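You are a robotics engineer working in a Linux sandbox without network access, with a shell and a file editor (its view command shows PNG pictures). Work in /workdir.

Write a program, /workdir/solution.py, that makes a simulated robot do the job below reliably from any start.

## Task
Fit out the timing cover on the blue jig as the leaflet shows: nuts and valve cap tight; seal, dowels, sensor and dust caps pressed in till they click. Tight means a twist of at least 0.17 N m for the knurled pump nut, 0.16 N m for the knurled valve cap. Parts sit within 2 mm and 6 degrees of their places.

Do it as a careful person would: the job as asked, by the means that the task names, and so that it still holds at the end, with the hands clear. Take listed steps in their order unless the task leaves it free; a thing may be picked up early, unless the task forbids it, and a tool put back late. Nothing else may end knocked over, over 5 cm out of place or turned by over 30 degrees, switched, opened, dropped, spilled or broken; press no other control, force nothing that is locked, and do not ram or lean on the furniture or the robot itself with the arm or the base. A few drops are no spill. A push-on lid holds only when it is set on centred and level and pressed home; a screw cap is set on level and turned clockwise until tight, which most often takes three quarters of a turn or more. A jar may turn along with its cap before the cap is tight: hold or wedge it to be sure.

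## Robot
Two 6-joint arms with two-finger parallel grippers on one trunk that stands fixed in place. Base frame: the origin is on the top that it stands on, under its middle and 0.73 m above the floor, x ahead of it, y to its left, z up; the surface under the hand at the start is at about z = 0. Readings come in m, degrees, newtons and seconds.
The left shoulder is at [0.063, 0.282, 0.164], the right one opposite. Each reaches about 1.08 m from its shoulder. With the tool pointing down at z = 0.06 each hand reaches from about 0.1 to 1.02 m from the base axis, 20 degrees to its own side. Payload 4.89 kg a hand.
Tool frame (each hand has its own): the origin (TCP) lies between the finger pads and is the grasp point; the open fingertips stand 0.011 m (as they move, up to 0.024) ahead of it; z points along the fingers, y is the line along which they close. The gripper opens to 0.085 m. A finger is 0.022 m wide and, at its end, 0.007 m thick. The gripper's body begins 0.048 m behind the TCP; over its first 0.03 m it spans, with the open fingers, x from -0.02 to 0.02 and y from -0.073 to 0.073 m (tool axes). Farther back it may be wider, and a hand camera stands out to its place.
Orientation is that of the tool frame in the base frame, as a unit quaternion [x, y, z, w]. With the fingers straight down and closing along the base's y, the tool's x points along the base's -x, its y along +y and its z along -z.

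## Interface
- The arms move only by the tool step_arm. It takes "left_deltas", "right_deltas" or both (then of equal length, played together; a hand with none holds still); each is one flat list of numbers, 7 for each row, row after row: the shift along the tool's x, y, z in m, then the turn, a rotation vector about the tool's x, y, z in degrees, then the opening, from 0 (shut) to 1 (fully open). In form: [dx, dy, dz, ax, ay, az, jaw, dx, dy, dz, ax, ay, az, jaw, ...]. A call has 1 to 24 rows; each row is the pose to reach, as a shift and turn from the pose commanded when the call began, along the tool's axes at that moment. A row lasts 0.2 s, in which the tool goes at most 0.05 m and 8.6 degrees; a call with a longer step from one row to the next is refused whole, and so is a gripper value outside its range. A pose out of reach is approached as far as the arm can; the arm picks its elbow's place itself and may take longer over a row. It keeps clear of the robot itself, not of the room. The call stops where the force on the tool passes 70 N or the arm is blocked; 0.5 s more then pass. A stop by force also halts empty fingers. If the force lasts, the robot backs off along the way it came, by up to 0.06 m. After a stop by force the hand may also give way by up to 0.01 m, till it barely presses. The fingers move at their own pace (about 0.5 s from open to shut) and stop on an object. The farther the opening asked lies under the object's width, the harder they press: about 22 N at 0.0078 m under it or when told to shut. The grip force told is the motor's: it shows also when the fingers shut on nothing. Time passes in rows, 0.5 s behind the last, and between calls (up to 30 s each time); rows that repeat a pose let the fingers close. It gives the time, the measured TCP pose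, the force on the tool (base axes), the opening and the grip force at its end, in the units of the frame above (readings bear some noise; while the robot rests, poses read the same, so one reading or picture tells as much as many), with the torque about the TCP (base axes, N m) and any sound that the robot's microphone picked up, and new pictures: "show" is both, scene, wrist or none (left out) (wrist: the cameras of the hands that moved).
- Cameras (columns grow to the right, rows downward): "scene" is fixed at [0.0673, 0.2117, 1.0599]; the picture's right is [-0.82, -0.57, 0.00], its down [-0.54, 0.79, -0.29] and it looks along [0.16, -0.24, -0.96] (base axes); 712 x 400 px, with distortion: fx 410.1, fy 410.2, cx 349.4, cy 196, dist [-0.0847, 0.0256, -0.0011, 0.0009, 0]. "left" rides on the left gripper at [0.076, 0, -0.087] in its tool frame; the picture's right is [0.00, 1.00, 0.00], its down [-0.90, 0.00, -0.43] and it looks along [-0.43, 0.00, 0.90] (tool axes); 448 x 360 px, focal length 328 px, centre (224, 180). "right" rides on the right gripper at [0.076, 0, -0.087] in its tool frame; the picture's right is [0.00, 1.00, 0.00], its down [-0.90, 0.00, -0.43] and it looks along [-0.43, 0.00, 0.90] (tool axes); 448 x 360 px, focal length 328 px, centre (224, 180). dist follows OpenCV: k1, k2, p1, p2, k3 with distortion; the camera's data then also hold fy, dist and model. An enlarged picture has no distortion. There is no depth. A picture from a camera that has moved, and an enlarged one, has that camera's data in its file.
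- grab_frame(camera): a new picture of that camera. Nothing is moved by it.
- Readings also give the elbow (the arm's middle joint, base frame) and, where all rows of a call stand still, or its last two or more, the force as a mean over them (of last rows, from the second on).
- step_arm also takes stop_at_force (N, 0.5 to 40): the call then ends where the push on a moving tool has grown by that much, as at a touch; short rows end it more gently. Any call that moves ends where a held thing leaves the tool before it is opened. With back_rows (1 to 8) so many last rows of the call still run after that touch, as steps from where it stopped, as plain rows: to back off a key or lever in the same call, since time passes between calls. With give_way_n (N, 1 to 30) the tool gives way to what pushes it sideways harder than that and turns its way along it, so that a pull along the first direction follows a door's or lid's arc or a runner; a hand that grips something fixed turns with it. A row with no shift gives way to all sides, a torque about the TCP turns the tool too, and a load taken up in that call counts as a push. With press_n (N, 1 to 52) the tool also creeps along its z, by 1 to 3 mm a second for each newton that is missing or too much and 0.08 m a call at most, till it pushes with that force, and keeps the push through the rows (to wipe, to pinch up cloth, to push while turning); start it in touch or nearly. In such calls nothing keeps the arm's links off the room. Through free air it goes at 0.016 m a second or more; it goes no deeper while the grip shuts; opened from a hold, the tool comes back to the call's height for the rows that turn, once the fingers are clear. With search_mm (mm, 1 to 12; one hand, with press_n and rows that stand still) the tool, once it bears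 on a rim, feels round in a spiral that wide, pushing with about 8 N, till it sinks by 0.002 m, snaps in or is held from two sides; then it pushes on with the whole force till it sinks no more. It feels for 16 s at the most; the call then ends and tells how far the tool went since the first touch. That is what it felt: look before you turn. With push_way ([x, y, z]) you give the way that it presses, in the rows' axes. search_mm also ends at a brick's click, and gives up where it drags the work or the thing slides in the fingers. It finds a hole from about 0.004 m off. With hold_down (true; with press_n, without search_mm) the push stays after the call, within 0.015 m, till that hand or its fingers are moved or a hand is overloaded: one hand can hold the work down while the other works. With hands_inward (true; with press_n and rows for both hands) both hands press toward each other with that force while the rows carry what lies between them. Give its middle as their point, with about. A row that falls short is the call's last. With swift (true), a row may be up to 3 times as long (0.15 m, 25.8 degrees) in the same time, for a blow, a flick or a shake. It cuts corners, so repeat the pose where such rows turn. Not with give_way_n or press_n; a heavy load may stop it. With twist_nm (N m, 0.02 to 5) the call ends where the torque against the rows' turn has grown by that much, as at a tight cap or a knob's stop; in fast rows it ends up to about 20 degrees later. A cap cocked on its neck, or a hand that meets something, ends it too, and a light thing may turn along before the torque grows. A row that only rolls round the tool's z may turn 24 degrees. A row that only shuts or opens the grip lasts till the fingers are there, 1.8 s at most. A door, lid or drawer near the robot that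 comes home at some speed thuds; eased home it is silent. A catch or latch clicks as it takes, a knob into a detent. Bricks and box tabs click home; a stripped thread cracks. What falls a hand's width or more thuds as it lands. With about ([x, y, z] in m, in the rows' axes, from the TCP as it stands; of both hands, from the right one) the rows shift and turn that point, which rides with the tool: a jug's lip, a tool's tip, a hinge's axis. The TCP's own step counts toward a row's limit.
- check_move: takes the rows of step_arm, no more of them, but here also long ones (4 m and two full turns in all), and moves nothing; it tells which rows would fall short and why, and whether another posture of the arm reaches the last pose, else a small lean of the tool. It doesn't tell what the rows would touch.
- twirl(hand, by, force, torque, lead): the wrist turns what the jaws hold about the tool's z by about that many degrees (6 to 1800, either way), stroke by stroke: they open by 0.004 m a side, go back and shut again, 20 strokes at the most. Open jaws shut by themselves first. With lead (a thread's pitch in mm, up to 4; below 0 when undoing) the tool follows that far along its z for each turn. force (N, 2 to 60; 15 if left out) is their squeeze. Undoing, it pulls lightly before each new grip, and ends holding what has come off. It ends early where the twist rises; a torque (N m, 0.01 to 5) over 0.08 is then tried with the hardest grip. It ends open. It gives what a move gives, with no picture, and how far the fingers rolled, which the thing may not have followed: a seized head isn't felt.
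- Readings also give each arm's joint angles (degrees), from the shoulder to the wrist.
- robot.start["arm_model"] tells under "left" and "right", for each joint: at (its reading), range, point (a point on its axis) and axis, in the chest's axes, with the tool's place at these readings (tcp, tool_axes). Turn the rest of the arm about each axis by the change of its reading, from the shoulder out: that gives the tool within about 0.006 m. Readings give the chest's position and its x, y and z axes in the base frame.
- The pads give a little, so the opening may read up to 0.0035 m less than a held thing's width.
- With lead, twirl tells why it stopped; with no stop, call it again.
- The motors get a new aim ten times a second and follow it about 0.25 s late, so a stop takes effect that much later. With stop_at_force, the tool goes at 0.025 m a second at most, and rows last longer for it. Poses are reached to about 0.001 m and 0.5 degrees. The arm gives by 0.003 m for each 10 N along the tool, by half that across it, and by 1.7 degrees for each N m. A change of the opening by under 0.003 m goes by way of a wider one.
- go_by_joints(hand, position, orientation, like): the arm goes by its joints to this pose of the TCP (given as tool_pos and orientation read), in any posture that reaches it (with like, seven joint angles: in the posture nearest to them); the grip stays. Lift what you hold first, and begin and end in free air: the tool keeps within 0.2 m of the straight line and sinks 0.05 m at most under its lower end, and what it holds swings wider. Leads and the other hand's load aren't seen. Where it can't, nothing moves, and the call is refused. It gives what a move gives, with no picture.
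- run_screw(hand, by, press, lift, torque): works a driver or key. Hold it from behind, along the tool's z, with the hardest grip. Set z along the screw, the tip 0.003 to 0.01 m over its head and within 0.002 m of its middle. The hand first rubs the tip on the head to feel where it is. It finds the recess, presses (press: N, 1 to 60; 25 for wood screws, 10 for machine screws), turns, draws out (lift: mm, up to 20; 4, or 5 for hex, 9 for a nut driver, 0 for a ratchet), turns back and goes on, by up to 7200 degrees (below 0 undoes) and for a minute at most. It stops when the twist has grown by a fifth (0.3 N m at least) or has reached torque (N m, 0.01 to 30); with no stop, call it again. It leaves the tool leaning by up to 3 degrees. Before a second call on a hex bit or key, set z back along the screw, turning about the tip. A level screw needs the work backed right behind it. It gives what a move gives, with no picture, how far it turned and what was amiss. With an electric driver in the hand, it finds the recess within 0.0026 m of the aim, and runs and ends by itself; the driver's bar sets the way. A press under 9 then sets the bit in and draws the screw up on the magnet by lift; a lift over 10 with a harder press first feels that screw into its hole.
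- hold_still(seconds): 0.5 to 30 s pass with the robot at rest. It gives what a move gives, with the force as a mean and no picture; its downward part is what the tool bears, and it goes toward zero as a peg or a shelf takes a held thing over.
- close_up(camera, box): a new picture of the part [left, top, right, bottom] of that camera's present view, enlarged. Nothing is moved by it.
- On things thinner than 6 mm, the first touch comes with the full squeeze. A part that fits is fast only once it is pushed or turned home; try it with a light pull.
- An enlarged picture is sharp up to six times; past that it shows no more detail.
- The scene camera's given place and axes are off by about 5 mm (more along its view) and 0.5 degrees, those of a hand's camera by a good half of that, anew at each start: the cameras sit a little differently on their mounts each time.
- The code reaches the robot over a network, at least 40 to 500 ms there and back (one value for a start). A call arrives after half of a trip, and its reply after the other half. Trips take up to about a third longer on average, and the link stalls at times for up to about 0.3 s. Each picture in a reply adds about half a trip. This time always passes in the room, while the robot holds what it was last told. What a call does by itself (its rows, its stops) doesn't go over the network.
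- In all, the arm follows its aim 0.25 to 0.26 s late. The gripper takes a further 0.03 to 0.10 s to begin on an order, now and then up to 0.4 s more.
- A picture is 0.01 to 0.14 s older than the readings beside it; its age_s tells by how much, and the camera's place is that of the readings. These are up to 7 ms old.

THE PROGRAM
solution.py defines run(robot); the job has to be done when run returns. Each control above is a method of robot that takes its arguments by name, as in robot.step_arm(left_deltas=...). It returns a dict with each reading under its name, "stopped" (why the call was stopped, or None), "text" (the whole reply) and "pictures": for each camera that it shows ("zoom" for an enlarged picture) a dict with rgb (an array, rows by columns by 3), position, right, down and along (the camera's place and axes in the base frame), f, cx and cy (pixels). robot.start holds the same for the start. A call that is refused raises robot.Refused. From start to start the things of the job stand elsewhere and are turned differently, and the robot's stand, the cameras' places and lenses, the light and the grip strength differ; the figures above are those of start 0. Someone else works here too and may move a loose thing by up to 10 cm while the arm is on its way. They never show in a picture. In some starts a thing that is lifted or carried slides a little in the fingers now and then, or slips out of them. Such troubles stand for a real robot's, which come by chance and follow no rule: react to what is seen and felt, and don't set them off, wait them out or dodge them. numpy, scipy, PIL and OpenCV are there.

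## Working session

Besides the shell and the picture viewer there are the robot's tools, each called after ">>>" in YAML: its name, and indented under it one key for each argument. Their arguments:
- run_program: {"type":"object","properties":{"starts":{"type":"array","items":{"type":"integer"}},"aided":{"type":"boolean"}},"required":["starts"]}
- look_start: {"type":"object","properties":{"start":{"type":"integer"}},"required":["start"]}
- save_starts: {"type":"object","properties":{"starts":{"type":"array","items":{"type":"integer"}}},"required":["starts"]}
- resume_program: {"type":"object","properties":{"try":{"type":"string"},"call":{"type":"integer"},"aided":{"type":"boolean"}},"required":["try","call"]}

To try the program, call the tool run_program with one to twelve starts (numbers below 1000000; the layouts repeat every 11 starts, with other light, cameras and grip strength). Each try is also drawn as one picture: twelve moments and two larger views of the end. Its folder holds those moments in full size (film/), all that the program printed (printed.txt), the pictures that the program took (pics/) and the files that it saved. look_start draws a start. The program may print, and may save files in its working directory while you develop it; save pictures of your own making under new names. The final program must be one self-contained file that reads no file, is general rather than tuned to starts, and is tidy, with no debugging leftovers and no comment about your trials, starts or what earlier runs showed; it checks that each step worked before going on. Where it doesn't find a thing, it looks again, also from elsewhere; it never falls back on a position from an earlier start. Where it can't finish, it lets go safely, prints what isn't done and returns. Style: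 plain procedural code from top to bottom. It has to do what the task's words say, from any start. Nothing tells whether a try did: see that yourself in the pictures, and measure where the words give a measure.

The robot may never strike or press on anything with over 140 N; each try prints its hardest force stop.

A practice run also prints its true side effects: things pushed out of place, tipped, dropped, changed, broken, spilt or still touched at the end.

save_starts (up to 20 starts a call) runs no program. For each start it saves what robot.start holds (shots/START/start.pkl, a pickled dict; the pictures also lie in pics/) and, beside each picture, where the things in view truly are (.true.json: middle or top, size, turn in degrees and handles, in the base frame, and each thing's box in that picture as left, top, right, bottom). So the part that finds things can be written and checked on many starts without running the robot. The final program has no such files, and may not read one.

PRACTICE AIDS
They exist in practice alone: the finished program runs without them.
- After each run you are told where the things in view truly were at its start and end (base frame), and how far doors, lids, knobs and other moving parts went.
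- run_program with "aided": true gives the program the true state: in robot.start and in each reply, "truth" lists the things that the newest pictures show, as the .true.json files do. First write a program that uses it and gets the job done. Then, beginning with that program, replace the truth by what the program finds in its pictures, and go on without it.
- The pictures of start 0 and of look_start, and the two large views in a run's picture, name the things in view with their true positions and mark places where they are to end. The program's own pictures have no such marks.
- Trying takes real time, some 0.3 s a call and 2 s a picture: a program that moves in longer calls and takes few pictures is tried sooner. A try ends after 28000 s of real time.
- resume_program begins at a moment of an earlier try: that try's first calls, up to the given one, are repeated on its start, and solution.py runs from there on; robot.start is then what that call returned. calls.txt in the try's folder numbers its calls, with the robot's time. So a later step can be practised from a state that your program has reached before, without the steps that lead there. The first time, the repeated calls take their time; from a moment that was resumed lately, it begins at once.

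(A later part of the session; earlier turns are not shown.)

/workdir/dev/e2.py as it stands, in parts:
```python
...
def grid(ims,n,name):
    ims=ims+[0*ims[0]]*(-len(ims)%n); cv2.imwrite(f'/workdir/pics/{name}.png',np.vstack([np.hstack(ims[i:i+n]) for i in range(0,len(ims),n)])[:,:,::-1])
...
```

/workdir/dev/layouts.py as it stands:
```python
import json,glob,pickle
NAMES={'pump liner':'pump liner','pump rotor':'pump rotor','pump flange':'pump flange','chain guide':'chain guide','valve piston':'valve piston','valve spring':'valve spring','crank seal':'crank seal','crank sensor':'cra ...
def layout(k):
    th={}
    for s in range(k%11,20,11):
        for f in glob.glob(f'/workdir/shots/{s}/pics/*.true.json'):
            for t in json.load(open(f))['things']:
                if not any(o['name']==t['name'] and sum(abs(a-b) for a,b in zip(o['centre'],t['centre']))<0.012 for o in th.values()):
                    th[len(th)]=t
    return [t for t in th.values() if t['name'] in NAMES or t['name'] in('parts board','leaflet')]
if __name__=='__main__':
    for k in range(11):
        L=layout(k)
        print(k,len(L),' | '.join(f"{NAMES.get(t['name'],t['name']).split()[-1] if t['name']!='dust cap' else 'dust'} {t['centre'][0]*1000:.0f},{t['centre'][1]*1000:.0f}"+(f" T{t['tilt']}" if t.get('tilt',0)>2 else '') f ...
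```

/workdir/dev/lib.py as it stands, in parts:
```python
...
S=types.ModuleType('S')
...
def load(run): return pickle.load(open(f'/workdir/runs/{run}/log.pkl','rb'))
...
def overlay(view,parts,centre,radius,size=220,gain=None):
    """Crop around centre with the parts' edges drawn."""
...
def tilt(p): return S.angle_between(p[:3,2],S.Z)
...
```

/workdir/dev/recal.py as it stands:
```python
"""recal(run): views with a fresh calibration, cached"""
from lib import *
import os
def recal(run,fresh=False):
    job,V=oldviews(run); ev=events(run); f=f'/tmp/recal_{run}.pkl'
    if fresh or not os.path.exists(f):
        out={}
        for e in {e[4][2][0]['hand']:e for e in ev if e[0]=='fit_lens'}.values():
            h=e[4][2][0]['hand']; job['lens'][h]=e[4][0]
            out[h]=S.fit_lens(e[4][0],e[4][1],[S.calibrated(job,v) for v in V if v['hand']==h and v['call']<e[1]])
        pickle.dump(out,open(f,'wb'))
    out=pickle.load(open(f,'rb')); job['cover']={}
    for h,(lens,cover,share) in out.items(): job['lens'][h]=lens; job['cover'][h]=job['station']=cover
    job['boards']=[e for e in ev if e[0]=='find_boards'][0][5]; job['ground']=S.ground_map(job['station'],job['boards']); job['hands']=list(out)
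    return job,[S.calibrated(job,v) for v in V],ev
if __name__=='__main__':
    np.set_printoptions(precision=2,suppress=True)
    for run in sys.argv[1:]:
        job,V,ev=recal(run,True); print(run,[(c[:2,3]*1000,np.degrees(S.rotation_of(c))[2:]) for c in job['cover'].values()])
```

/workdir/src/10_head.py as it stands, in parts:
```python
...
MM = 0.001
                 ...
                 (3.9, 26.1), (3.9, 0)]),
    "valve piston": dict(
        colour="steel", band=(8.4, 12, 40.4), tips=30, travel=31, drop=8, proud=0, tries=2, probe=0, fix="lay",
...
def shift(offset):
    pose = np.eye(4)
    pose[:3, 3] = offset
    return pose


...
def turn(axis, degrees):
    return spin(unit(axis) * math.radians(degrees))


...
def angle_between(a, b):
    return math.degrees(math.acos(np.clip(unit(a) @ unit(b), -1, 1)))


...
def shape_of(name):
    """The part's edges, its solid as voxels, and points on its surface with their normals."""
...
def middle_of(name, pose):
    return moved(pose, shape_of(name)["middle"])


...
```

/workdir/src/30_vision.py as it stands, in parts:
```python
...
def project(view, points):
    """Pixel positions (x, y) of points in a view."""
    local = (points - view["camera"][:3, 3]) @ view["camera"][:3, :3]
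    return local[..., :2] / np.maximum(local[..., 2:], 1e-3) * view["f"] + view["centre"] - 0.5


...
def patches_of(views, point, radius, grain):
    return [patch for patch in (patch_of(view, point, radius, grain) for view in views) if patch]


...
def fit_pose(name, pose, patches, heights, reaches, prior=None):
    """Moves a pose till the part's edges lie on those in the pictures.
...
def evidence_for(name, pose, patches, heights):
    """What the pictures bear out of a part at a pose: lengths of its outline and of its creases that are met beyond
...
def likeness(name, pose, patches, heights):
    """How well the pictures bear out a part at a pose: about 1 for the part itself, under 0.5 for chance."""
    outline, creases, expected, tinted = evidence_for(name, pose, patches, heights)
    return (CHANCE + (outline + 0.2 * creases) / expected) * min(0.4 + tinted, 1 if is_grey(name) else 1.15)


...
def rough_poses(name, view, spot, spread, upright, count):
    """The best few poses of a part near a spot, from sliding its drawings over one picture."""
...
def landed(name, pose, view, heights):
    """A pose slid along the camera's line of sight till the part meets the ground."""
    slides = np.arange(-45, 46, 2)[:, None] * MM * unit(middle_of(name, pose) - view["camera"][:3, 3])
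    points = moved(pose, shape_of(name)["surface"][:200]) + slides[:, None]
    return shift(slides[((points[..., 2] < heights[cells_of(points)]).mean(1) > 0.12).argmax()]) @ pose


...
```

```bash
cd /workdir/dev && cat lib.py | head -70; cat > w1.py <<'EOF'
"""w1.py RUN name a b: truth of a part over calls"""
from lib import *
log=load(sys.argv[1]); last=None
for i in range(int(sys.argv[3]),min(int(sys.argv[4]),len(log))):
    for t in log[i][2].get('truth') or []:
        if sys.argv[2] in t['name']:
            s={k:v for k,v in t.items() if k not in('box','name','size')}
            print(i,s if s!=last else '',end=' ; '); last=s
EOF
python w1.py 014_start49 piston 570 1300; echo; python w1.py 014_start47 piston 720 960
```

```text
"""Loads src/*.py into one module S; helpers to turn logs into views."""
import glob,types,pickle,time,sys
import numpy as np,cv2
from util import sheet
from layouts import NAMES,layout
S=types.ModuleType('S')
for f in sorted(glob.glob('/workdir/src/[0-9]*.py')):
    exec(compile(open(f).read(),f,'exec'),S.__dict__)
MM=S.MM
def load(run): return pickle.load(open(f'/workdir/runs/{run}/log.pkl','rb'))
def blank_job(): return dict(tool={},felt={},load={},heard=[],offsets={h:[] for h in S.HANDS},joints={},width={},lens={h:dict(mount=S.MOUNT,scale=1.0,grey=None) for h in S.HANDS})
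S._say=lambda *a:None
def oldviews(run,log=None):
    log=log or load(run); job=blank_job(); out=[]
    for i,(n,k,r,_) in enumerate(log):
        S.noted(job,r)
        if n in('grab_frame','close_up') and k['camera']!='scene':
            hand=k['camera']; p=list(r['pictures'].values())[0]
            v=S.view_from(job,hand,S.given_tool(job,hand,p),p['f'],np.array([p['cx'],p['cy']]))
            out.append(dict(v,rgb=np.float32(p['rgb']),zoom=n=='close_up',call=i,truth=r.get('truth') or [],thing=k.get('thing')))
    return job,out
def overlay(view,parts,centre,radius,size=220,gain=None):
    """Crop around centre with the parts' edges drawn."""
    c=S.project(view,centre); depth=(centre-view['camera'][:3,3])@view['camera'][:3,2]; h=radius/max(depth,.02)*view['f']; k=size/2/h
    M=np.array([[k,0,size/2-.5-k*c[0]],[0,k,size/2-.5-k*c[1]]])
    g=gain or 120/np.mean(view['grey'])
    im=np.uint8(np.clip(cv2.warpAffine(view['rgb'],M,(size,size),flags=cv2.INTER_CUBIC)*g,0,255))
    for name,pose in parts:
        pts,runs,outl,_=S.aspect_in(view,name,pose)
        for p,o in zip(S.project(view,pts)@M[:,:2].T+M[:,2],outl):
            if 0<=p[0]<size-1 and 0<=p[1]<size-1: im[int(p[1]+.5),int(p[0]+.5)]=(0,255,0) if o else (255,0,255)
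    return im
def events(run): return pickle.load(open(f'/workdir/runs/{run}/events.pkl','rb'))
def truth_of(log,upto=None):
    th=[]
    for n,k,r,_ in log[:upto]:
        for t in r.get('truth') or []:
            if t['name'] in NAMES:
                th=[o for o in th if not(o['name']==t['name'] and S.distance(o['centre'],t['centre'])<.015)]+[t]
    return th
def tilt(p): return S.angle_between(p[:3,2],S.Z)
def report(found,truth,quiet=True):
    used=set(); good=[]
    for f in found:
        m=S.middle_of(f['name'],f['pose'])
        k=min(range(len(truth)),key=lambda k:S.distance(truth[k]['centre'],m)); t=truth[k]; d=S.distance(t['centre'],m)*1000
        ok=NAMES[t['name']]==f['name'] and d<20
        if ok: used.add(k); good.append(f['score'])
        dt=abs(tilt(f['pose'])-t['tilt'])
        if not ok or not quiet or (dt>12 and not(S.PARTS[f['name']].get('reversible') and dt>168)): print('   ','ok ' if ok else 'BAD',f"{f['name']:13s} {f['score']:.2f}",np.round(m*1000),f"T{tilt(f['pose']):.0f} | {t['name']} d{d:.0f} T{t['tilt']}")
    for k,t in enumerate(truth):
        if k not in used: print('    MISS',t['name'],t['centre'],t['tilt'])
    print('    ok',len(good),'scores',np.round(sorted(good)[:5],2))
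570 {'centre': [0.371, -0.413, 0.036], 'yaw': 83.0, 'tilt': 0, 'foot_top_z': [0.015, 0.057]} ; 571  ; 572  ; 573  ; 574  ; 575  ; 576  ; 577 {'centre': [0.37, -0.412, 0.093], 'yaw': 83.0, 'tilt': 0, 'foot_top_z': [0.072, 0.114]} ; 578 {'centre': [0.354, -0.388, 0.027], 'yaw': 45.0, 'tilt': 82, 'foot_top_z': [0.011, 0.043]} ; 579 {'centre': [0.349, -0.38, 0.023], 'yaw': 18.0, 'tilt': 100, 'foot_top_z': [0.006, 0.04]} ; 580  ; 581  ; 582  ; 583  ; 584  ; 585  ; 586  ; 587  ; 588  ; 589  ; 590  ; 591  ; 592  ; 593  ; 594  ; 595  ; 596  ; 597  ; 598  ; 599  ; 600  ; 601  ; 602  ; 603  ; 604  ; 605  ; 606  ; 607  ; 608  ; 609  ; 610  ; 611  ; 612  ; 613  ; 614  ; 615  ; 616  ; 617  ; 618  ; 619  ; 620  ; 621  ; 622  ; 623  ; 624  ; 625  ; 626  ; 627  ; 628  ; 629  ; 630  ; 631  ; 632  ; 633  ; 634  ; 635  ; 636  ; 637  ; 638  ; 639  ; 640  ; 641  ; 642  ; 643  ; 644  ; 645  ; 646  ; 647  ; 648  ; 649  ; 650  ; 651  ; 652  ; 653  ; 654  ; 655  ; 656  ; 657  ; 658  ; 659  ; 660  ; 661  ; 662  ; 663  ; 664  ; 665  ; 666  ; 667  ; 668  ; 669  ; 670  ; 671  ; 672  ; 673  ; 674  ; 675  ; 676  ; 677  ; 678  ; 679  ; 680  ; 681  ; 682  ; 683  ; 684  ; 685  ; 686  ; 687  ; 688  ; 689  ; 690  ; 691  ; 692  ; 693  ; 694  ; 695  ; 696  ; 697  ; 698  ; 699  ; 700  ; 701  ; 702  ; 703  ; 704  ; 705  ; 706  ; 707  ; 708  ; 709  ; 710  ; 711  ; 712  ; 713  ; 714  ; 715  ; 716  ; 717  ; 718  ; 719  ; 720  ; 721  ; 722  ; 723  ; 724  ; 725  ; 726  ; 727  ; 728  ; 729  ; 730  ; 731  ; 732  ; 733  ; 734  ; 735  ; 736  ; 737  ; 738  ; 739  ; 740  ; 741  ; 742  ; 743  ; 744  ; 745  ; 746  ; 747  ; 748  ; 749  ; 750  ; 751  ; 752  ; 753  ; 754  ; 755  ; 756  ; 757  ; 758  ; 759  ; 760  ; 761  ; 762  ; 763  ; 764  ; 765  ; 766  ; 767  ; 768  ; 769  ; 770  ; 771  ; 772  ; 773  ; 774  ; 775  ; 776  ;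 777  ; 778  ; 779  ; 780  ; 781  ; 782  ; 783  ; 784  ; 785  ; 786  ; 787  ; 788  ; 789  ; 790  ; 791  ; 792  ; 793  ; 794  ; 795  ; 796  ; 797  ; 798  ; 799  ; 800  ; 801  ; 802  ; 803  ; 804  ; 805  ; 806  ; 807  ; 808  ; 809  ; 810  ; 811  ; 812  ; 813  ; 814  ; 815  ; 816  ; 817  ; 818  ; 819  ; 820  ; 821  ; 822  ; 823  ; 824  ; 825  ; 826  ; 827  ; 828  ; 829  ; 830  ; 831  ; 832  ; 833  ; 834  ; 835  ; 836  ; 837  ; 838  ; 839  ; 840  ; 841  ; 842  ; 843  ; 844  ; 845  ; 846  ; 847  ; 848  ; 849  ; 850  ; 851  ; 852  ; 853  ; 854  ; 855  ; 856  ; 857  ; 858  ; 859  ; 860  ; 861  ; 862  ; 863  ; 864  ; 865  ; 866  ; 867  ; 868  ; 869  ; 870  ; 871  ; 872  ; 873  ; 874  ; 875  ; 876  ; 877  ; 878  ; 879  ; 880  ; 881  ; 882  ; 883  ; 884  ; 885  ; 886  ; 887  ; 888  ; 889  ; 890  ; 891  ; 892  ; 893  ; 894  ; 895  ; 896  ; 897  ; 898  ; 899  ; 900  ; 901  ; 902  ; 903  ; 904  ; 905  ; 906  ; 907  ; 908  ; 909  ; 910  ; 911  ; 912  ; 913  ; 914  ; 915  ; 916  ; 917  ; 918  ; 919  ; 920  ; 921  ; 922  ; 923  ; 924  ; 925  ; 926  ; 927  ; 928  ; 929  ; 930  ; 931  ; 932  ; 933  ; 934  ; 935  ; 936  ; 937  ; 938  ; 939  ; 940  ; 941  ; 942  ; 943  ; 944  ; 945  ; 946  ; 947  ; 948  ; 949  ; 950  ; 951  ; 952  ; 953  ; 954  ; 955  ; 956  ; 957  ; 958  ; 959  ; 960  ; 961  ; 962  ; 963  ; 964  ; 965  ; 966  ; 967  ; 968  ; 969  ; 970  ; 971  ; 972  ; 973  ; 974  ; 975  ; 976  ; 977  ; 978  ; 979  ; 980  ; 981  ; 982  ; 983  ; 984  ; 985  ; 986  ; 987  ; 988  ; 989  ; 990  ; 991  ; 992  ; 993  ; 994  ; 995  ; 996  ; 997  ; 998  ; 999  ; 1000  ; 1001  ; 1002  ; 1003  ; 1004  ; 1005  ; 1006  ; 1007  ; 1008  ; 1009  ; 1010  ; 1011  ; 1012  ; 1013  ; 1014  ; 1015  ; 1016  ; 1017  ; 1018  ; 1019  ; 1020  ; 1021  ; 1022  ; 1023  ; 1024  ; 1025  ; 1026  ; 1027  ; 1028  ; 1029  ;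 1030  ; 1031  ; 1032  ; 1033  ; 1034  ; 1035  ; 1036  ; 1037  ; 1038  ; 1039  ; 1040  ; 1041  ; 1042  ; 1043  ; 1044  ; 1045  ; 1046  ; 1047  ; 1048  ; 1049  ; 1050  ; 1051  ; 1052  ; 1053  ; 1054  ; 1055  ; 1056  ; 1057  ; 1058  ; 1059  ; 1060  ; 1061  ; 1062  ; 1063  ; 1064  ; 1065  ; 1066  ; 1067  ; 1068  ; 1069  ; 1070  ; 1071  ; 1072  ; 1073  ; 1074  ; 1075  ; 1076  ; 1077  ; 1078  ; 1079  ; 1080  ; 1081  ; 1082  ; 1083  ; 1084  ; 1085  ; 1086  ; 1087  ; 1088  ; 1089  ; 1090  ; 1091  ; 1092  ; 1093  ; 1094  ; 1095  ; 1096  ; 1097  ; 1098  ; 1099  ; 1100  ; 1101  ; 1102  ; 1103  ; 1104  ; 1105  ; 1106  ; 1107  ; 1108  ; 1109  ; 1110  ; 1111  ; 1112  ; 1113  ; 1114  ; 1115  ; 1116  ; 1117  ; 1118  ; 1119  ; 1120  ; 1121  ; 1122  ; 1123  ; 1124  ; 1125  ; 1126  ; 1127  ; 1128  ; 1129  ; 1130  ; 1131  ; 1132  ; 1133  ; 1134  ; 1135  ; 1136  ; 1137  ; 1138  ; 1139  ; 1140  ; 1141  ; 1142  ; 1143  ; 1144  ; 1145  ; 1146  ; 1147  ; 1148  ; 1149  ; 1150  ; 1151  ; 1152  ; 1153  ; 1154  ; 1155  ; 1156  ; 1157  ; 1158  ; 1159  ; 1160  ; 1161  ; 1162  ; 1163  ; 1164  ; 1165  ; 1166  ; 1167  ; 1168  ; 1169  ; 1170  ; 1171  ; 1172  ; 1173  ; 1174  ; 1175  ; 1176  ; 1177  ; 1178  ; 1179  ; 1180  ; 1181  ; 1182  ; 1183  ; 1184  ; 1185  ; 1186  ; 1187  ; 1188  ; 1189  ; 1190  ; 1191  ; 1192  ; 1193  ; 1194  ; 1195  ; 1196  ; 1197  ; 1198  ; 1199  ; 1200  ; 1201  ; 1202  ; 1203  ; 1204  ; 1205  ; 
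720 {'centre': [0.3, -0.579, 0.021], 'yaw': -110.0, 'tilt': 0, 'foot_top_z': [0.0, 0.042]} ; 721  ; 722  ; 723  ; 724  ; 725  ; 726  ; 727  ; 728 {'centre': [0.3, -0.58, 0.021], 'yaw': -110.0, 'tilt': 0, 'foot_top_z': [0.0, 0.042]} ; 729 {'centre': [0.304, -0.539, 0.008], 'yaw': 127.0, 'tilt': 100, 'foot_top_z': [-0.007, 0.022]} ; 730  ; 731  ; 732  ; 733  ; 734  ; 735  ; 736  ; 737  ; 738  ; 739  ; 740  ; 741  ; 742  ; 743  ; 744  ; 745  ; 746  ; 747  ; 748  ; 749  ; 750  ; 751  ; 752  ; 753  ; 754  ; 755  ; 756  ; 757  ; 758  ; 759  ; 760  ; 761  ; 762  ; 763  ; 764  ; 765  ; 766  ; 767  ; 768  ; 769  ; 770  ; 771  ; 772  ; 773  ; 774  ; 775  ; 776  ; 777  ; 778  ; 779  ; 780  ; 781  ; 782  ; 783  ; 784  ; 785  ; 786  ; 787  ; 788  ; 789  ; 790  ; 791  ; 792  ; 793  ; 794  ; 795  ; 796  ; 797  ; 798  ; 799  ; 800  ; 801  ; 802  ; 803  ; 804  ; 805  ; 806  ; 807  ; 808  ; 809  ; 810  ; 811  ; 812  ; 813  ; 814  ; 815  ; 816  ; 817  ; 818  ; 819  ; 820  ; 821  ; 822  ; 823  ; 824  ; 825  ; 826  ; 827  ; 828  ; 829  ; 830  ; 831  ; 832  ; 833  ; 834  ; 835  ; 836  ; 837  ; 838  ; 839  ; 840  ; 841  ; 842  ; 843  ; 844  ; 845  ; 846  ; 847  ; 848  ; 849  ; 850  ; 851  ; 852  ; 853  ; 854  ; 855  ; 856  ; 857  ; 858  ; 859  ; 860  ; 861  ; 862  ; 863  ; 864  ; 865  ; 866  ; 867  ; 868  ; 869  ; 870  ; 871  ; 872  ; 873  ; 874  ; 875  ; 876  ; 877  ; 878  ; 879  ; 880  ; 881  ; 882  ; 883  ; 884  ; 885  ; 886  ; 887  ; 888  ; 889  ; 890  ; 891  ; 892  ; 893  ; 894  ; 895  ; 896  ; 897  ; 898  ; 899  ; 900  ; 901  ; 902  ; 903  ; 904  ; 905  ; 906  ; 907  ; 908  ; 909  ; 910  ; 911  ; 912  ; 913  ; 914  ; 915  ; 916  ; 917  ; 918  ; 919  ; 920  ; 921  ; 922  ; 923  ; 924  ; 925  ; 926  ; 927  ; 928  ; 929  ; 930  ; 931  ; 932  ; 933  ; 934  ; 935  ; 936  ; 937  ; 938  ; 939  ;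 940  ; 941  ; 942  ; 943  ; 944  ; 945  ; 946  ; 947  ; 948  ; 949  ; 950  ; 951  ; 952  ; 953  ; 954  ; 955  ; 956  ; 957  ; 958  ; 959  ; 
```

```bash
cd /workdir/dev && sed -i "s/            print(i,s if s!=last else '',end=' ; '); last=s/            if s!=last: print(i,s)\n            last=s/" w1.py && cat > w2.py <<'EOF'
"""w2.py RUN a b x y z [radius]: crops round a point"""
from recal import *
from e2 import grid
ims=[]
for spec in sys.argv[1:]:
    run,a,b,x,y,z=spec.split(','); run=run.replace('_','_start'); job,V,ev=recal(run); c=np.array([float(x),float(y),float(z)])*MM; n=0
    for v in V:
        p=S.project(v,c)
        if int(a)<=v['call']<=int(b) and (abs(p-S.PICTURE/2)<S.PICTURE/2-10).all() and n<12:
            im=overlay(v,[],c,0.04,200); cv2.putText(im,str(v['call']),(3,14),0,.45,(255,255,0),1); ims.append(im); n+=1
grid(ims,6,'a')
EOF
python w2.py 014_49,580,700,349,-380,23 014_47,731,860,304,-539,8; sed -n 1,254p ../src/30_vision.py
```

```text
# ---------------------------------------------------------------------------------------------------- pictures

def project(view, points):
    """Pixel positions (x, y) of points in a view."""
    local = (points - view["camera"][:3, 3]) @ view["camera"][:3, :3]
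    return local[..., :2] / np.maximum(local[..., 2:], 1e-3) * view["f"] + view["centre"] - 0.5


def sample(image, pixels):
    """The image's values at pixel positions; zero outside it."""
    count = pixels.size // 2
    grid = np.zeros((count // 256 + 1, 256, 2), np.float32)
    grid.reshape(-1, 2)[:count] = np.clip(pixels, -9, 9999).reshape(-1, 2)
    values = cv2.remap(image, grid, None, cv2.INTER_LINEAR)
    return values.reshape(grid.size // 2, -1)[:count].reshape(pixels.shape[:-1] + image.shape[2:])


def open_mask(view, balls):
    """1 where neither the fingers nor the robot's own body fill the picture."""
    coarse = (np.stack(np.meshgrid(*[np.arange(n // 8) for n in PICTURE]), -1) + 0.5) * 8
    rays = unit(np.dstack([(coarse - view["centre"]) / view["f"], np.ones(coarse.shape[:2])]))
    centres = moved(inverse(view["camera"]), balls[:, :3])
    ahead = rays @ centres.T
    blocked = ((ahead > 0) & ((centres ** 2).sum(1) - ahead ** 2 < balls[:, 3] ** 2)).any(2)
    mask = cv2.resize(np.float32(~blocked), tuple(PICTURE.tolist()), interpolation=cv2.INTER_NEAREST)
    for box in finger_boxes(view["width"]) + finger_boxes(view["width"] - 2 * MM):
        corners = project(view, moved(view["tool"], list(itertools.product(*box))))
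        cv2.fillConvexPoly(mask, cv2.convexHull(np.int32(np.clip(corners, -9999, 9999))), 0)
    return mask


def calibrated(job, view):
    """The view with what is now known of its camera's true mounting, lens and colour cast."""
    lens, tool = job["lens"][view["hand"]], nudged(view["given tool"], np.mean(job["offsets"][view["hand"]], 0))
    return dict(view, tool=tool, camera=tool @ lens["mount"], f=view["given f"] * lens["scale"], grey=lens["grey"])


def bench_grey(views, heights):
    """The colour that the bare bench has in some views."""
    points = map_points(heights[::10, ::10], 10 * MM)
    points = points[(points[..., 2] == 0) & (points[..., 0] > 0) & (points[..., 0] < 0.6)]
    colours = np.vstack([sample(view["rgb"], project(view, points[in_sight(view, points, heights)])) for view in views])
    return np.median(colours[np.ptp(np.log(colours + 1), axis=1) < 0.35], axis=0)


def colour_match(rgb, grey, colour):
    """How well each pixel agrees with one of COLOURS, from 0 to 1."""
    logs = np.log((rgb + 3) / (grey + 3))
    features = (logs[..., 0] - logs[..., 1], logs[..., 1] - logs[..., 2], logs.max(-1))
    margin = np.min([np.minimum(value - low, high - value) for value, (low, high) in zip(features, COLOURS[colour])], 0)
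    return np.clip(0.5 + margin / 0.12, 0, 1).astype(np.float32)


def contrast(image):
    """Each pixel's squared contrast: as a vector at twice the angle of its edge, and as a plain number."""
    image = cv2.GaussianBlur(np.float32(image), (0, 0), 0.6)
    dx, dy = (cv2.Scharr(image, -1, *order, scale=1 / 32) for order in ((1, 0), (0, 1)))
    return np.dstack([(dx * dx - dy * dy).sum(2), 2 * (dx * dy).sum(2)]), (dx * dx + dy * dy).sum(2, keepdims=True)


def patch_of(view, point, radius, grain):
    """The piece of a view around a point, with pixels no finer than grain; None if it is not in view.

    "edges" is the contrast of the light itself, which blur does not displace. In "marks" any clear edge counts about 1.
    """
    depth = (point - view["camera"][:3, 3]) @ view["camera"][:3, 2]
    if depth < 0.03:
        return None
    middle, half = project(view, point), radius / depth * view["f"] + 4
    low, high = np.clip([middle - half, middle + half], 0, PICTURE).astype(int)
    scale = min(depth / view["f"] / grain, 1.0)
    if (high - low).min() * scale < 12:
        return None
    rgb, mask = (cv2.resize(view[key][low[1]:high[1], low[0]:high[0]], None, fx=scale, fy=scale,
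                            interpolation=cv2.INTER_AREA) for key in ("rgb", "open"))
    if rgb.shape[:2] == (high[1] - low[1], high[0] - low[0]):
        scale = 1.0
    tones = rgb / view["grey"] + 0.05
    edges, energy = contrast(np.sqrt(tones))
    marks = edges / (energy + np.clip(20 * np.percentile(energy, 25), 0.014 ** 2, 0.035 ** 2))
    return dict(view, rgb=rgb, open=mask, f=view["f"] * scale, centre=(view["centre"] - low) * scale, marks=marks,
                edges=edges if scale < 0.7 else contrast(tones ** 2)[0], grain=depth / view["f"] / scale)


def patches_of(views, point, radius, grain):
    return [patch for patch in (patch_of(view, point, radius, grain) for view in views) if patch]


def in_sight(view, points, heights):
    """Which points show in a view: inside the picture and hidden neither by the robot nor by the height map."""
    steps = np.array([4, 8, 12, 17, 23, 30, 40, 55, 80, 120, 170, 230]) * MM
    path = points[:, None] + unit(view["camera"][:3, 3] - points)[:, None] * steps[:, None]
    hidden = (path[..., 2] + 2 * MM < heights[cells_of(path)]).any(1)
    _, aside, ahead = ((points - view["tool"][:3, 3]) @ view["tool"][:3, :3]).T
    in_hand = (abs(aside) < view["width"] / 2 - 0.4 * MM) & (ahead < 0.04)
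    return ~hidden & (in_hand | (sample(view["open"], project(view, points)) > 0.99))


# ------------------------------------------------------------------------------------------------ fitting edges

@functools.cache
def aspect_of(name, bearing, slant, away):
    """What a part turns to an eye in its own frame: edge pieces (middles, runs, which are outline) and face points."""
    shape = shape_of(name)
    eye = shape["middle"] + moved(turn(Z, bearing) @ turn(Y, slant), away * Z)
    edges, faces = shape["edges"], shape["surface"][:300]
    facing = np.einsum("nkc,nc->nk", edges[:, 2:], eye - edges[:, 0]) > 0
    outline = facing[:, 0] != facing[:, 1]
    chosen = np.flatnonzero(outline | shape["creases"] & facing[:, 0])
    chosen = chosen[is_exposed(shape, edges[chosen, 0], eye)]
    faces = faces[(shape["normals"][:300] * unit(eye - faces)).sum(1) > 0.35]
    return edges[chosen, 0], edges[chosen, 1], outline[chosen], faces[is_exposed(shape, faces, eye)]


def aspect_in(view, name, pose):
    """The aspect that a part at a pose turns to a camera, in the base frame."""
    eye = moved(inverse(pose), view["camera"][:3, 3]) - shape_of(name)["middle"]
    bearing = math.degrees(math.atan2(eye[1], eye[0]))
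    own = bearing % PARTS[name]["repeat"] if "repeat" in PARTS[name] else 0
    pose = pose @ turn(Z, bearing - own)
    points, runs, outline, faces = aspect_of(name, 10 * round(own / 10), 3 * round(angle_between(eye, Z) / 3),
                                             1.5 ** round(math.log(np.linalg.norm(eye), 1.5)))
    return moved(pose, points), runs @ pose[:3, :3].T, outline, moved(pose, faces)


def drawn(view, points, runs):
    """Pixel position, unit normal and length of each edge piece."""
    pixels = project(view, points)
    along = project(view, points + runs) - pixels
    return pixels, unit(along[:, ::-1] * (1, -1)), np.linalg.norm(along, axis=1)


def doubled(normals):
    return np.column_stack([normals[:, 0] ** 2 - normals[:, 1] ** 2, 2 * normals[:, 0] * normals[:, 1]])


def nearest_edges(patch, pixels, normals, reach):
    """For each drawn piece, how far along its normal the likeliest edge in the picture lies, and how clear it is."""
    offsets = np.arange(-math.ceil(2 * reach) - 1, math.ceil(2 * reach) + 2) / 2
    line = pixels[:, None] + offsets[:, None] * normals[:, None]
    strength, marks = (np.maximum(np.einsum("nkc,nc->nk", sample(patch[key], line), doubled(normals)), 0)
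                       for key in ("edges", "marks"))
    strength = ndimage.gaussian_filter1d(np.sqrt(strength), 0.8, axis=1, mode="nearest")
    before, here, after = strength[:, :-2], strength[:, 1:-1], strength[:, 2:]
    marks = marks[:, 1:-1] * ((here > before) & (here >= after))
    best = np.arange(len(pixels)), (marks * here ** 0.3 * np.exp(-(offsets[1:-1] / reach) ** 2)).argmax(1)
    between = 0.25 * (after - before)[best] / np.maximum((2 * here - before - after)[best], 1e-12)
    return offsets[1:-1][best[1]] + np.clip(between, -0.25, 0.25), marks[best]


def match_edges(patch, points, runs, worth, reach, slide):
    """Matches edge pieces, each of some worth, to a picture, after sliding them together to where they fit best.

    Gives for each piece its miss in pixels, that miss's weight, the pixels gained for each metre that the piece moves,
    its length, and how well an edge bears it out once the slide is allowed for.
    """
    pixels, normals, lengths = drawn(patch, points, runs)
    offsets = np.array(list(itertools.product(range(-slide, slide + 1), repeat=2)))
    marks = np.einsum("snc,nc->sn", sample(patch["marks"], pixels + offsets[:, None]), doubled(normals))
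    offset = offsets[(np.maximum(marks, 0) ** 2 @ (lengths * worth) * (1 - 0.005 * abs(offsets).sum(1))).argmax()]
    misses, clarity = nearest_edges(patch, pixels + offset, normals, reach)
    weights = worth * clarity ** 2 * np.minimum(lengths, 4) / 4
    rest = misses
    for _ in range(3):
        pull = normals.T * weights / (1 + (2 * rest / reach) ** 2)
        rest = misses - normals @ np.linalg.solve(pull @ normals + np.eye(2), pull @ misses)
    local = moved(inverse(patch["camera"]), points)
    slopes = np.column_stack([normals, -(normals * local[:, :2]).sum(1) / local[:, 2]]) * patch["f"] / local[:, 2:]
    return (misses + normals @ offset, weights / (1 + (2 * rest / reach) ** 2), slopes @ patch["camera"][:3, :3].T,
            lengths, clarity * np.exp(-(rest / 1.3) ** 2))


def fit_pose(name, pose, patches, heights, reaches, prior=None):
    """Moves a pose till the part's edges lie on those in the pictures.

    The prior is a pose and a matrix that turns the departure from it (shift, turn) into standard deviations.
    Each picture may be off sideways by a little on its own.
    """
    size = 6 + 3 * len(patches)
    for reach in reaches:
        middle = middle_of(name, pose)
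        normal = np.diag([(8 * MM) ** -2] * 3 + [0.25 ** -2] * 3 + [(0.3 * MM) ** -2] * (size - 6))
        right = np.zeros(size)
        for k, patch in enumerate(patches):
            points, runs, outline, _ = aspect_in(patch, name, pose)
            worth = in_sight(patch, points, heights) * np.where(outline, 1, 0.4)
            misses, weights, slopes, *_ = match_edges(patch, points, runs, worth, reach, 3)
            rows = np.zeros((len(points), size))
            rows[:, :6] = np.hstack([slopes, np.cross(points - middle, slopes)])
            rows[:, 6 + 3 * k:9 + 3 * k] = slopes
            normal += (rows.T * weights) @ rows
            right += (rows.T * weights) @ misses
        if prior:
            strayed = np.r_[middle - middle_of(name, prior[0]), rotation_of(pose @ inverse(prior[0]))]
            normal[:6, :6] += prior[1].T @ prior[1]
            right[:6] -= prior[1].T @ prior[1] @ strayed
        step = np.linalg.solve(normal, right)
        pose = shift(step[:3]) @ about(middle, spin(step[3:6])) @ pose
    return pose


def evidence_for(name, pose, patches, heights):
    """What the pictures bear out of a part at a pose: lengths of its outline and of its creases that are met beyond
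    chance, the length of outline that should show, and the share of its faces that have its colour.

    Its foot counts less, as it lies in shadow.
    """
    sums = np.zeros(6)
    for patch in patches:
        points, runs, outline, faces = aspect_in(patch, name, pose)
        shown = in_sight(patch, points, heights)
        *_, lengths, hits = match_edges(patch, points, runs, shown * np.where(outline, 1, 0.4), 2,
                                        min(round(0.8 * MM / patch["grain"]), 3))
        lengths = lengths * np.where(points[:, 2] < points[:, 2].min() + 2 * MM, 0.4, 1)
        met, faces = shown * lengths * (hits - CHANCE), faces[in_sight(patch, faces, heights)]
        tint = colour_match(sample(patch["rgb"], project(patch, faces)), patch["grey"], PARTS[name]["colour"])
        sums += [met @ outline, met @ ~outline, lengths @ (shown & outline), lengths @ outline, tint.sum(), len(tint)]
    outline, creases, shown, whole, tinted, faces = sums
    expected = max(shown, 0.3 * whole, 1)
    return outline - CHANCE * (expected - shown), creases, expected, tinted / max(faces, 1)


def likeness(name, pose, patches, heights):
    """How well the pictures bear out a part at a pose: about 1 for the part itself, under 0.5 for chance."""
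    outline, creases, expected, tinted = evidence_for(name, pose, patches, heights)
    return (CHANCE + (outline + 0.2 * creases) / expected) * min(0.4 + tinted, 1 if is_grey(name) else 1.15)


@functools.cache
def attitudes(name, upright):
    """The ways in which a part may stand, or also lie, as turns about its middle."""
    part = PARTS[name]
    yaws = range(0, part["repeat"], 10) if "repeat" in part else [0]
    tilts = [(0, 1), (17, 6), (33, 10), (52, 14), (70, 18), (90, 20), (110, 18), (150, 10), (165, 6), (180, 1)]
    tilts = tilts[:1 if upright else 2 if part.get("repeat") == 360 else 6 if part.get("reversible") else None]
    return [turn(np.r_[axis, 0], tilt) @ turn(Z, yaw) @ shift(-shape_of(name)["middle"])
            for tilt, count in tilts for axis in circle(0, 0, 1, count) for yaw in yaws]


def rough_poses(name, view, spot, spread, upright, count):
    """The best few poses of a part near a spot, from sliding its drawings over one picture."""
    shape = shape_of(name)
    patch = patch_of(view, spot, spread + 1.2 * shape["radius"], shape["radius"] / 18)
    if patch is None:
        return []
    slide = int(spread / patch["grain"]) + 1
    bins = np.float32(doubled(circle(0, 0, 1, 16)[:8]))
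    layers = cv2.GaussianBlur(cv2.dilate(np.maximum(patch["marks"] @ bins.T, 0) ** 2, np.ones((3, 3))), (0, 0), 0.8)
    tint = colour_match(patch["rgb"], patch["grey"], PARTS[name]["colour"])
    layers = np.moveaxis(np.dstack([layers - 0.5 * layers.mean(2, keepdims=True), tint]), 2, 0)
    layers = np.pad(layers * patch["open"], [(0, 0)] + [(2 * slide + 1,) * 2] * 2)
    windows = np.lib.stride_tricks.sliding_window_view(layers, (2 * slide + 1,) * 2, axis=(1, 2))
    limit, found = np.array(windows.shape[2:0:-1]) - 1, []
    for attitude in attitudes(name, upright):
```

View /workdir/pics/a.png

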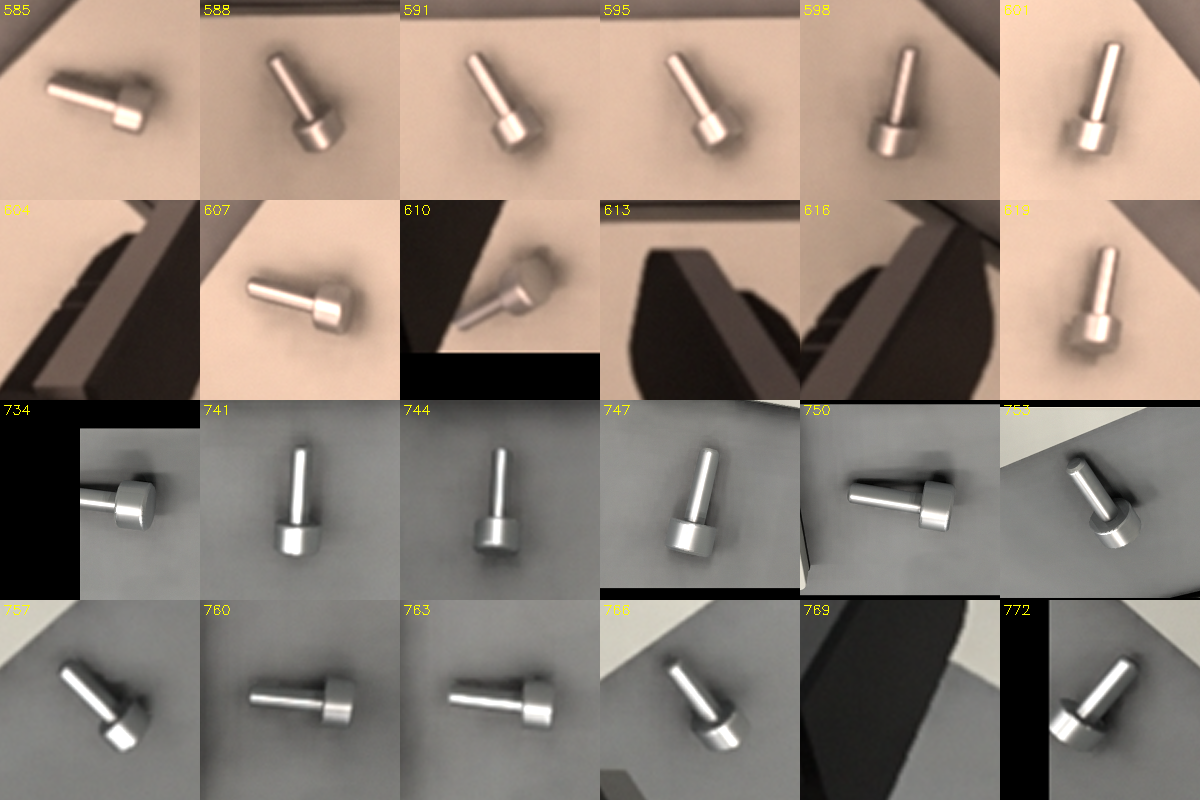

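```bash
cd /workdir/dev && cat > w3.py <<'EOF'
from recal import *
from e2 import grid
np.set_printoptions(precision=2,suppress=True,linewidth=200)
ims=[]; name='valve piston'
for run,calls,c in (('014_start49',(585,588,591),(349,-380,23)),('014_start47',(741,744),(304,-539,8)),('014_start47',(747,750,753),(304,-539,8))):
    job,V,ev=recal(run); c=np.array(c)*MM; views=[v for v in V if v['call'] in calls]; H=job['ground']; R=S.shape_of(name)['radius']
    coarse=S.patches_of(views,c,R+.02,R/25)
    cands=[S.shift(c)@S.turn(S.Z,a)@S.turn(S.Y,100)@S.shift(-S.shape_of(name)['middle']) for a in range(0,360,3)]
    T=max(cands,key=lambda p:S.likeness(name,p,coarse,H)); print(run,'true',S.likeness(name,T,coarse,H),np.array(S.evidence_for(name,T,coarse,H)))
    F=S.fit_pose(name,T,coarse,H,(3,2,2)); print(' fit',S.likeness(name,F,coarse,H),S.middle_of(name,F)*1000,tilt(F),np.array(S.evidence_for(name,F,coarse,H)))
    F2=S.fit_pose(name,T,coarse,H,(5,4,3,2,2)); print(' fit5',S.likeness(name,F2,coarse,H),S.middle_of(name,F2)*1000,tilt(F2))
    for v in views[:2]:
        for p in S.rough_poses(name,v,c+(0,0,.004),.025,False,4): print('   rough',S.middle_of(name,p)*1000,S.middle_of(name,S.landed(name,p,v,H))*1000,round(tilt(p)),round(S.angle_between(p[:3,2],T[:3,2])))
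    for v in views: ims.append(overlay(v,[(name,T)],c,.03,300))
grid(ims,4,'a')
EOF
python w3.py
```

```text
014_start49 true 0.43763478303012604 [ 48.85   1.36 356.92   0.98]
 fit 0.42366023810482917 [ 351.69 -379.11   20.21] 103.39017466491315 [ 44.59  -2.32 356.8    0.95]
 fit5 0.4436749936522054 [ 351.72 -378.86   20.24] 102.90981104131004
   rough [ 353.73 -377.04   23.86] [ 351.18 -378.51   19.82] 110 16
   rough [ 352.96 -377.81   24.49] [ 353.48 -377.51   25.29] 70 31
   rough [ 365.5  -391.92   25.04] [ 365.03 -392.27   24.23] 150 94
   rough [ 349.77 -379.23   26.37] [ 351.34 -378.33   28.77] 52 144
   rough [ 349.02 -376.74   25.11] [ 350.09 -380.08   19.05] 90 13
   rough [ 345.26 -373.46   23.22] [ 343.43 -367.39   34.57] 0 100
   rough [ 347.78 -371.3    21.96] [ 347.34 -369.92   24.59] 70 33
   rough [ 350.26 -378.92   26.37] [ 350.73 -380.37   23.79] 165 68
014_start47 true 0.33900405672961065 [  8.25   4.88 236.41   1.  ]
 fit 0.4118473652283825 [ 305.36 -540.2     7.25] 107.06422095698905 [ 23.45   9.27 226.22   1.  ]
 fit5 0.2589580704956047 [ 303.31 -540.51    3.93] 108.27436782606463
   rough [ 302.75 -537.91   11.37] [ 302.8  -541.09    2.95] 110 13
   rough [ 300.2  -551.96   19.69] [ 300.2  -552.37   18.77] 17 83
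   rough [ 307.79 -532.53    8.15] [ 307.53 -528.86   18.52] 17 117
   rough [ 304.   -537.92   11.36] [ 304.01 -538.27   10.43] 70 31
   rough [ 304. -539.   12.] [ 304.01 -538.9    11.01] 70 31
   rough [ 302.75 -541.5    12.25] [ 302.82 -540.65    3.29] 110 13
   rough [ 302.76 -546.51   12.72] [ 302.72 -546.9    17.71] 33 67
   rough [ 304.03 -554.01   13.43] [ 303.94 -554.4    20.42] 0 100
014_start47 true 0.5338325021049373 [ 87.27   5.98 378.35   1.  ]
 fit 0.5602997179937093 [ 305.41 -539.55    6.52] 99.78006956717327 [ 95.82  12.11 377.43   0.9 ]
 fit5 0.5562516674023172 [ 305.44 -539.54    6.55] 100.1584328598837
   rough [ 304. -539.   12.] [ 304.   -540.31    3.1 ] 110 10
   rough [ 302.79 -554.35   14.14] [ 302.82 -553.25   19.01] 17 83
   rough [ 304.03 -554.14   14.13] [ 304.03 -554.79   11.21] 180 80
   rough [ 305.03 -537.56   11.82] [ 305.04 -537.7    10.83] 70 30
   rough [ 311.46 -537.78    5.25] [ 315.92 -537.78   10.65] 70 34
   rough [ 311.45 -539.04    5.25] [ 310.82 -539.05    4.48] 110 24
   rough [ 307.72 -540.28    8.63] [ 303.13 -540.37    3.34] 110 10
   rough [ 310.52 -539.04    6.1 ] [ 313.73 -539.      9.93] 70 156
```

View /workdir/pics/a.png

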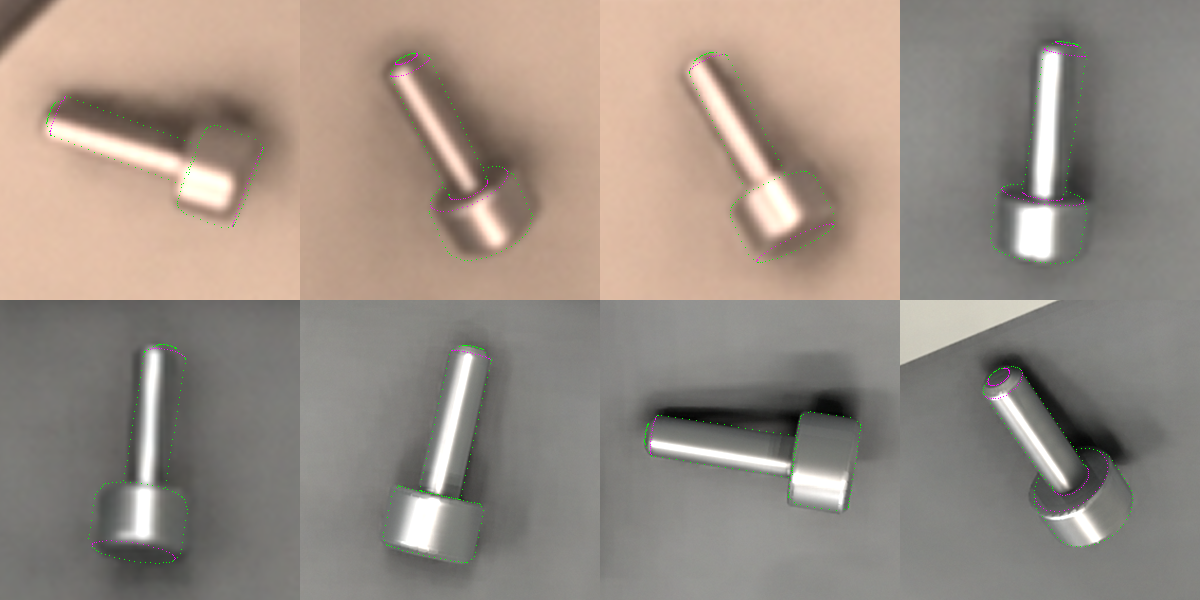

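```bash
cd /workdir && sed -n 283,299p src/10_head.py; cat dev/e1.py dev/e3.py; ls -la /tmp/*.pkl dev/*.pkl | awk '{print $5,$9}' | grep -v -e recal -e survey | head
```

```text
    creases |= abs(edges[:, 0, 2] - PARTS[name].get("groove", -1) * MM) < 1e-6
    height = corners[:, 2].max()
    return dict(edges=edges, creases=creases, core=core, low=low, grain=grain,
                surface=low + crust * grain, normals=-unit(slopes[tuple(crust.T)]), height=height,
                middle=Z * height / 2, radius=np.linalg.norm(corners - Z * height / 2, axis=1).max())


def is_inside(shape, points):
    index = np.clip(np.rint((points - shape["low"]) / shape["grain"]).astype(int), 0, np.array(shape["core"].shape) - 1)
    return shape["core"][index[..., 0], index[..., 1], index[..., 2]]


def is_exposed(shape, points, eye):
    """Which points of a part the part itself does not hide from an eye in its own frame."""
    steps = np.arange(1.0 * MM, 2 * shape["radius"], 1.2 * MM)
    return ~is_inside(shape, points[:, None] + unit(eye - points)[:, None] * steps[:, None]).any(1)

"""Builds a test set of close looks with truth."""
from recal import *
CASES=[]
for run in sys.argv[1:]:
    job,V,ev=recal(run); log=load(run); cases=[]
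    for e in ev:
        if e[0]!='inspect': continue
        views=[v for v in V if e[1]<=v['call']<e[2]]; s=[x for x in e[4] if isinstance(x,dict)][0]; spot=S.middle_of(s['name'],s['pose'])
        T=[t for v in views for t in v['truth'] if t['name'] in NAMES] or truth_of(log,e[2])
        T=[t for t in T if NAMES[t['name']]==s['name'] and S.distance(t['centre'],spot)<.02]
        cases.append(dict(run=run,call=e[1],name=s['name'],spot=spot,truth=T[0] if T else None,views=[dict(v,rgb=np.uint8(v['rgb']),open=np.uint8(v['open'])) for v in views],fitted=e[3]['fitted']))
    pickle.dump((job['station'],job['boards'],cases),open(f'/workdir/dev/cases_{run}.pkl','wb'))
"""close-look fits, cached, for studying scores"""
from e2 import *
from multiprocessing import Pool
def one(f):
    out=[]
    for c in cases(f):
        if len(c['views'])<2 or (len(sys.argv)>1 and not any(a in c['name'] for a in sys.argv[1:])): continue
        p=S.locate(c['name'],c['views'],c['heights'],c['spot'],14*MM,fine=True); out.append((c['run'],c['call'],c['name'],c['truth'],p))
    return out
if __name__=='__main__':
    fs=[f.split('cases_')[1][:-4] for f in sorted(glob.glob('/workdir/dev/cases_*.pkl'))]
    R=sum(Pool(2).map(one,fs,1),[]); pickle.dump(R,open('/tmp/e3.pkl','wb')); D={}
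    for run,call,name,t,p in R:
        bad=t and abs(tilt(p['pose'])-t['tilt'])>4 and not(S.PARTS[name].get('reversible') and abs(180-tilt(p['pose'])-t['tilt'])<4)
        D.setdefault(name,[]).append((not t,f"{p['score']*100:02.0f}"+(f'F' if not t else f"(T{tilt(p['pose']):.0f}/{t['tilt']})" if bad else '')+(f'@{run[9:]}:{call}' if bad or bool(t)==(p['score']<.55) else '')))
    for k,v in D.items(): print(k,*[x for _,x in sorted(v)])
1894456 /tmp/body.pkl
8008004 /tmp/cal.pkl
114212 /tmp/e3.pkl
35004104 dev/cases_009_start24.pkl
29172599 dev/cases_009_start28.pkl
29172614 dev/cases_009_start30.pkl
25286589 dev/cases_012_start33.pkl
27231291 dev/cases_012_start38.pkl
25934547 dev/cases_012_start41.pkl
24637979 dev/cases_013_start34.pkl
```

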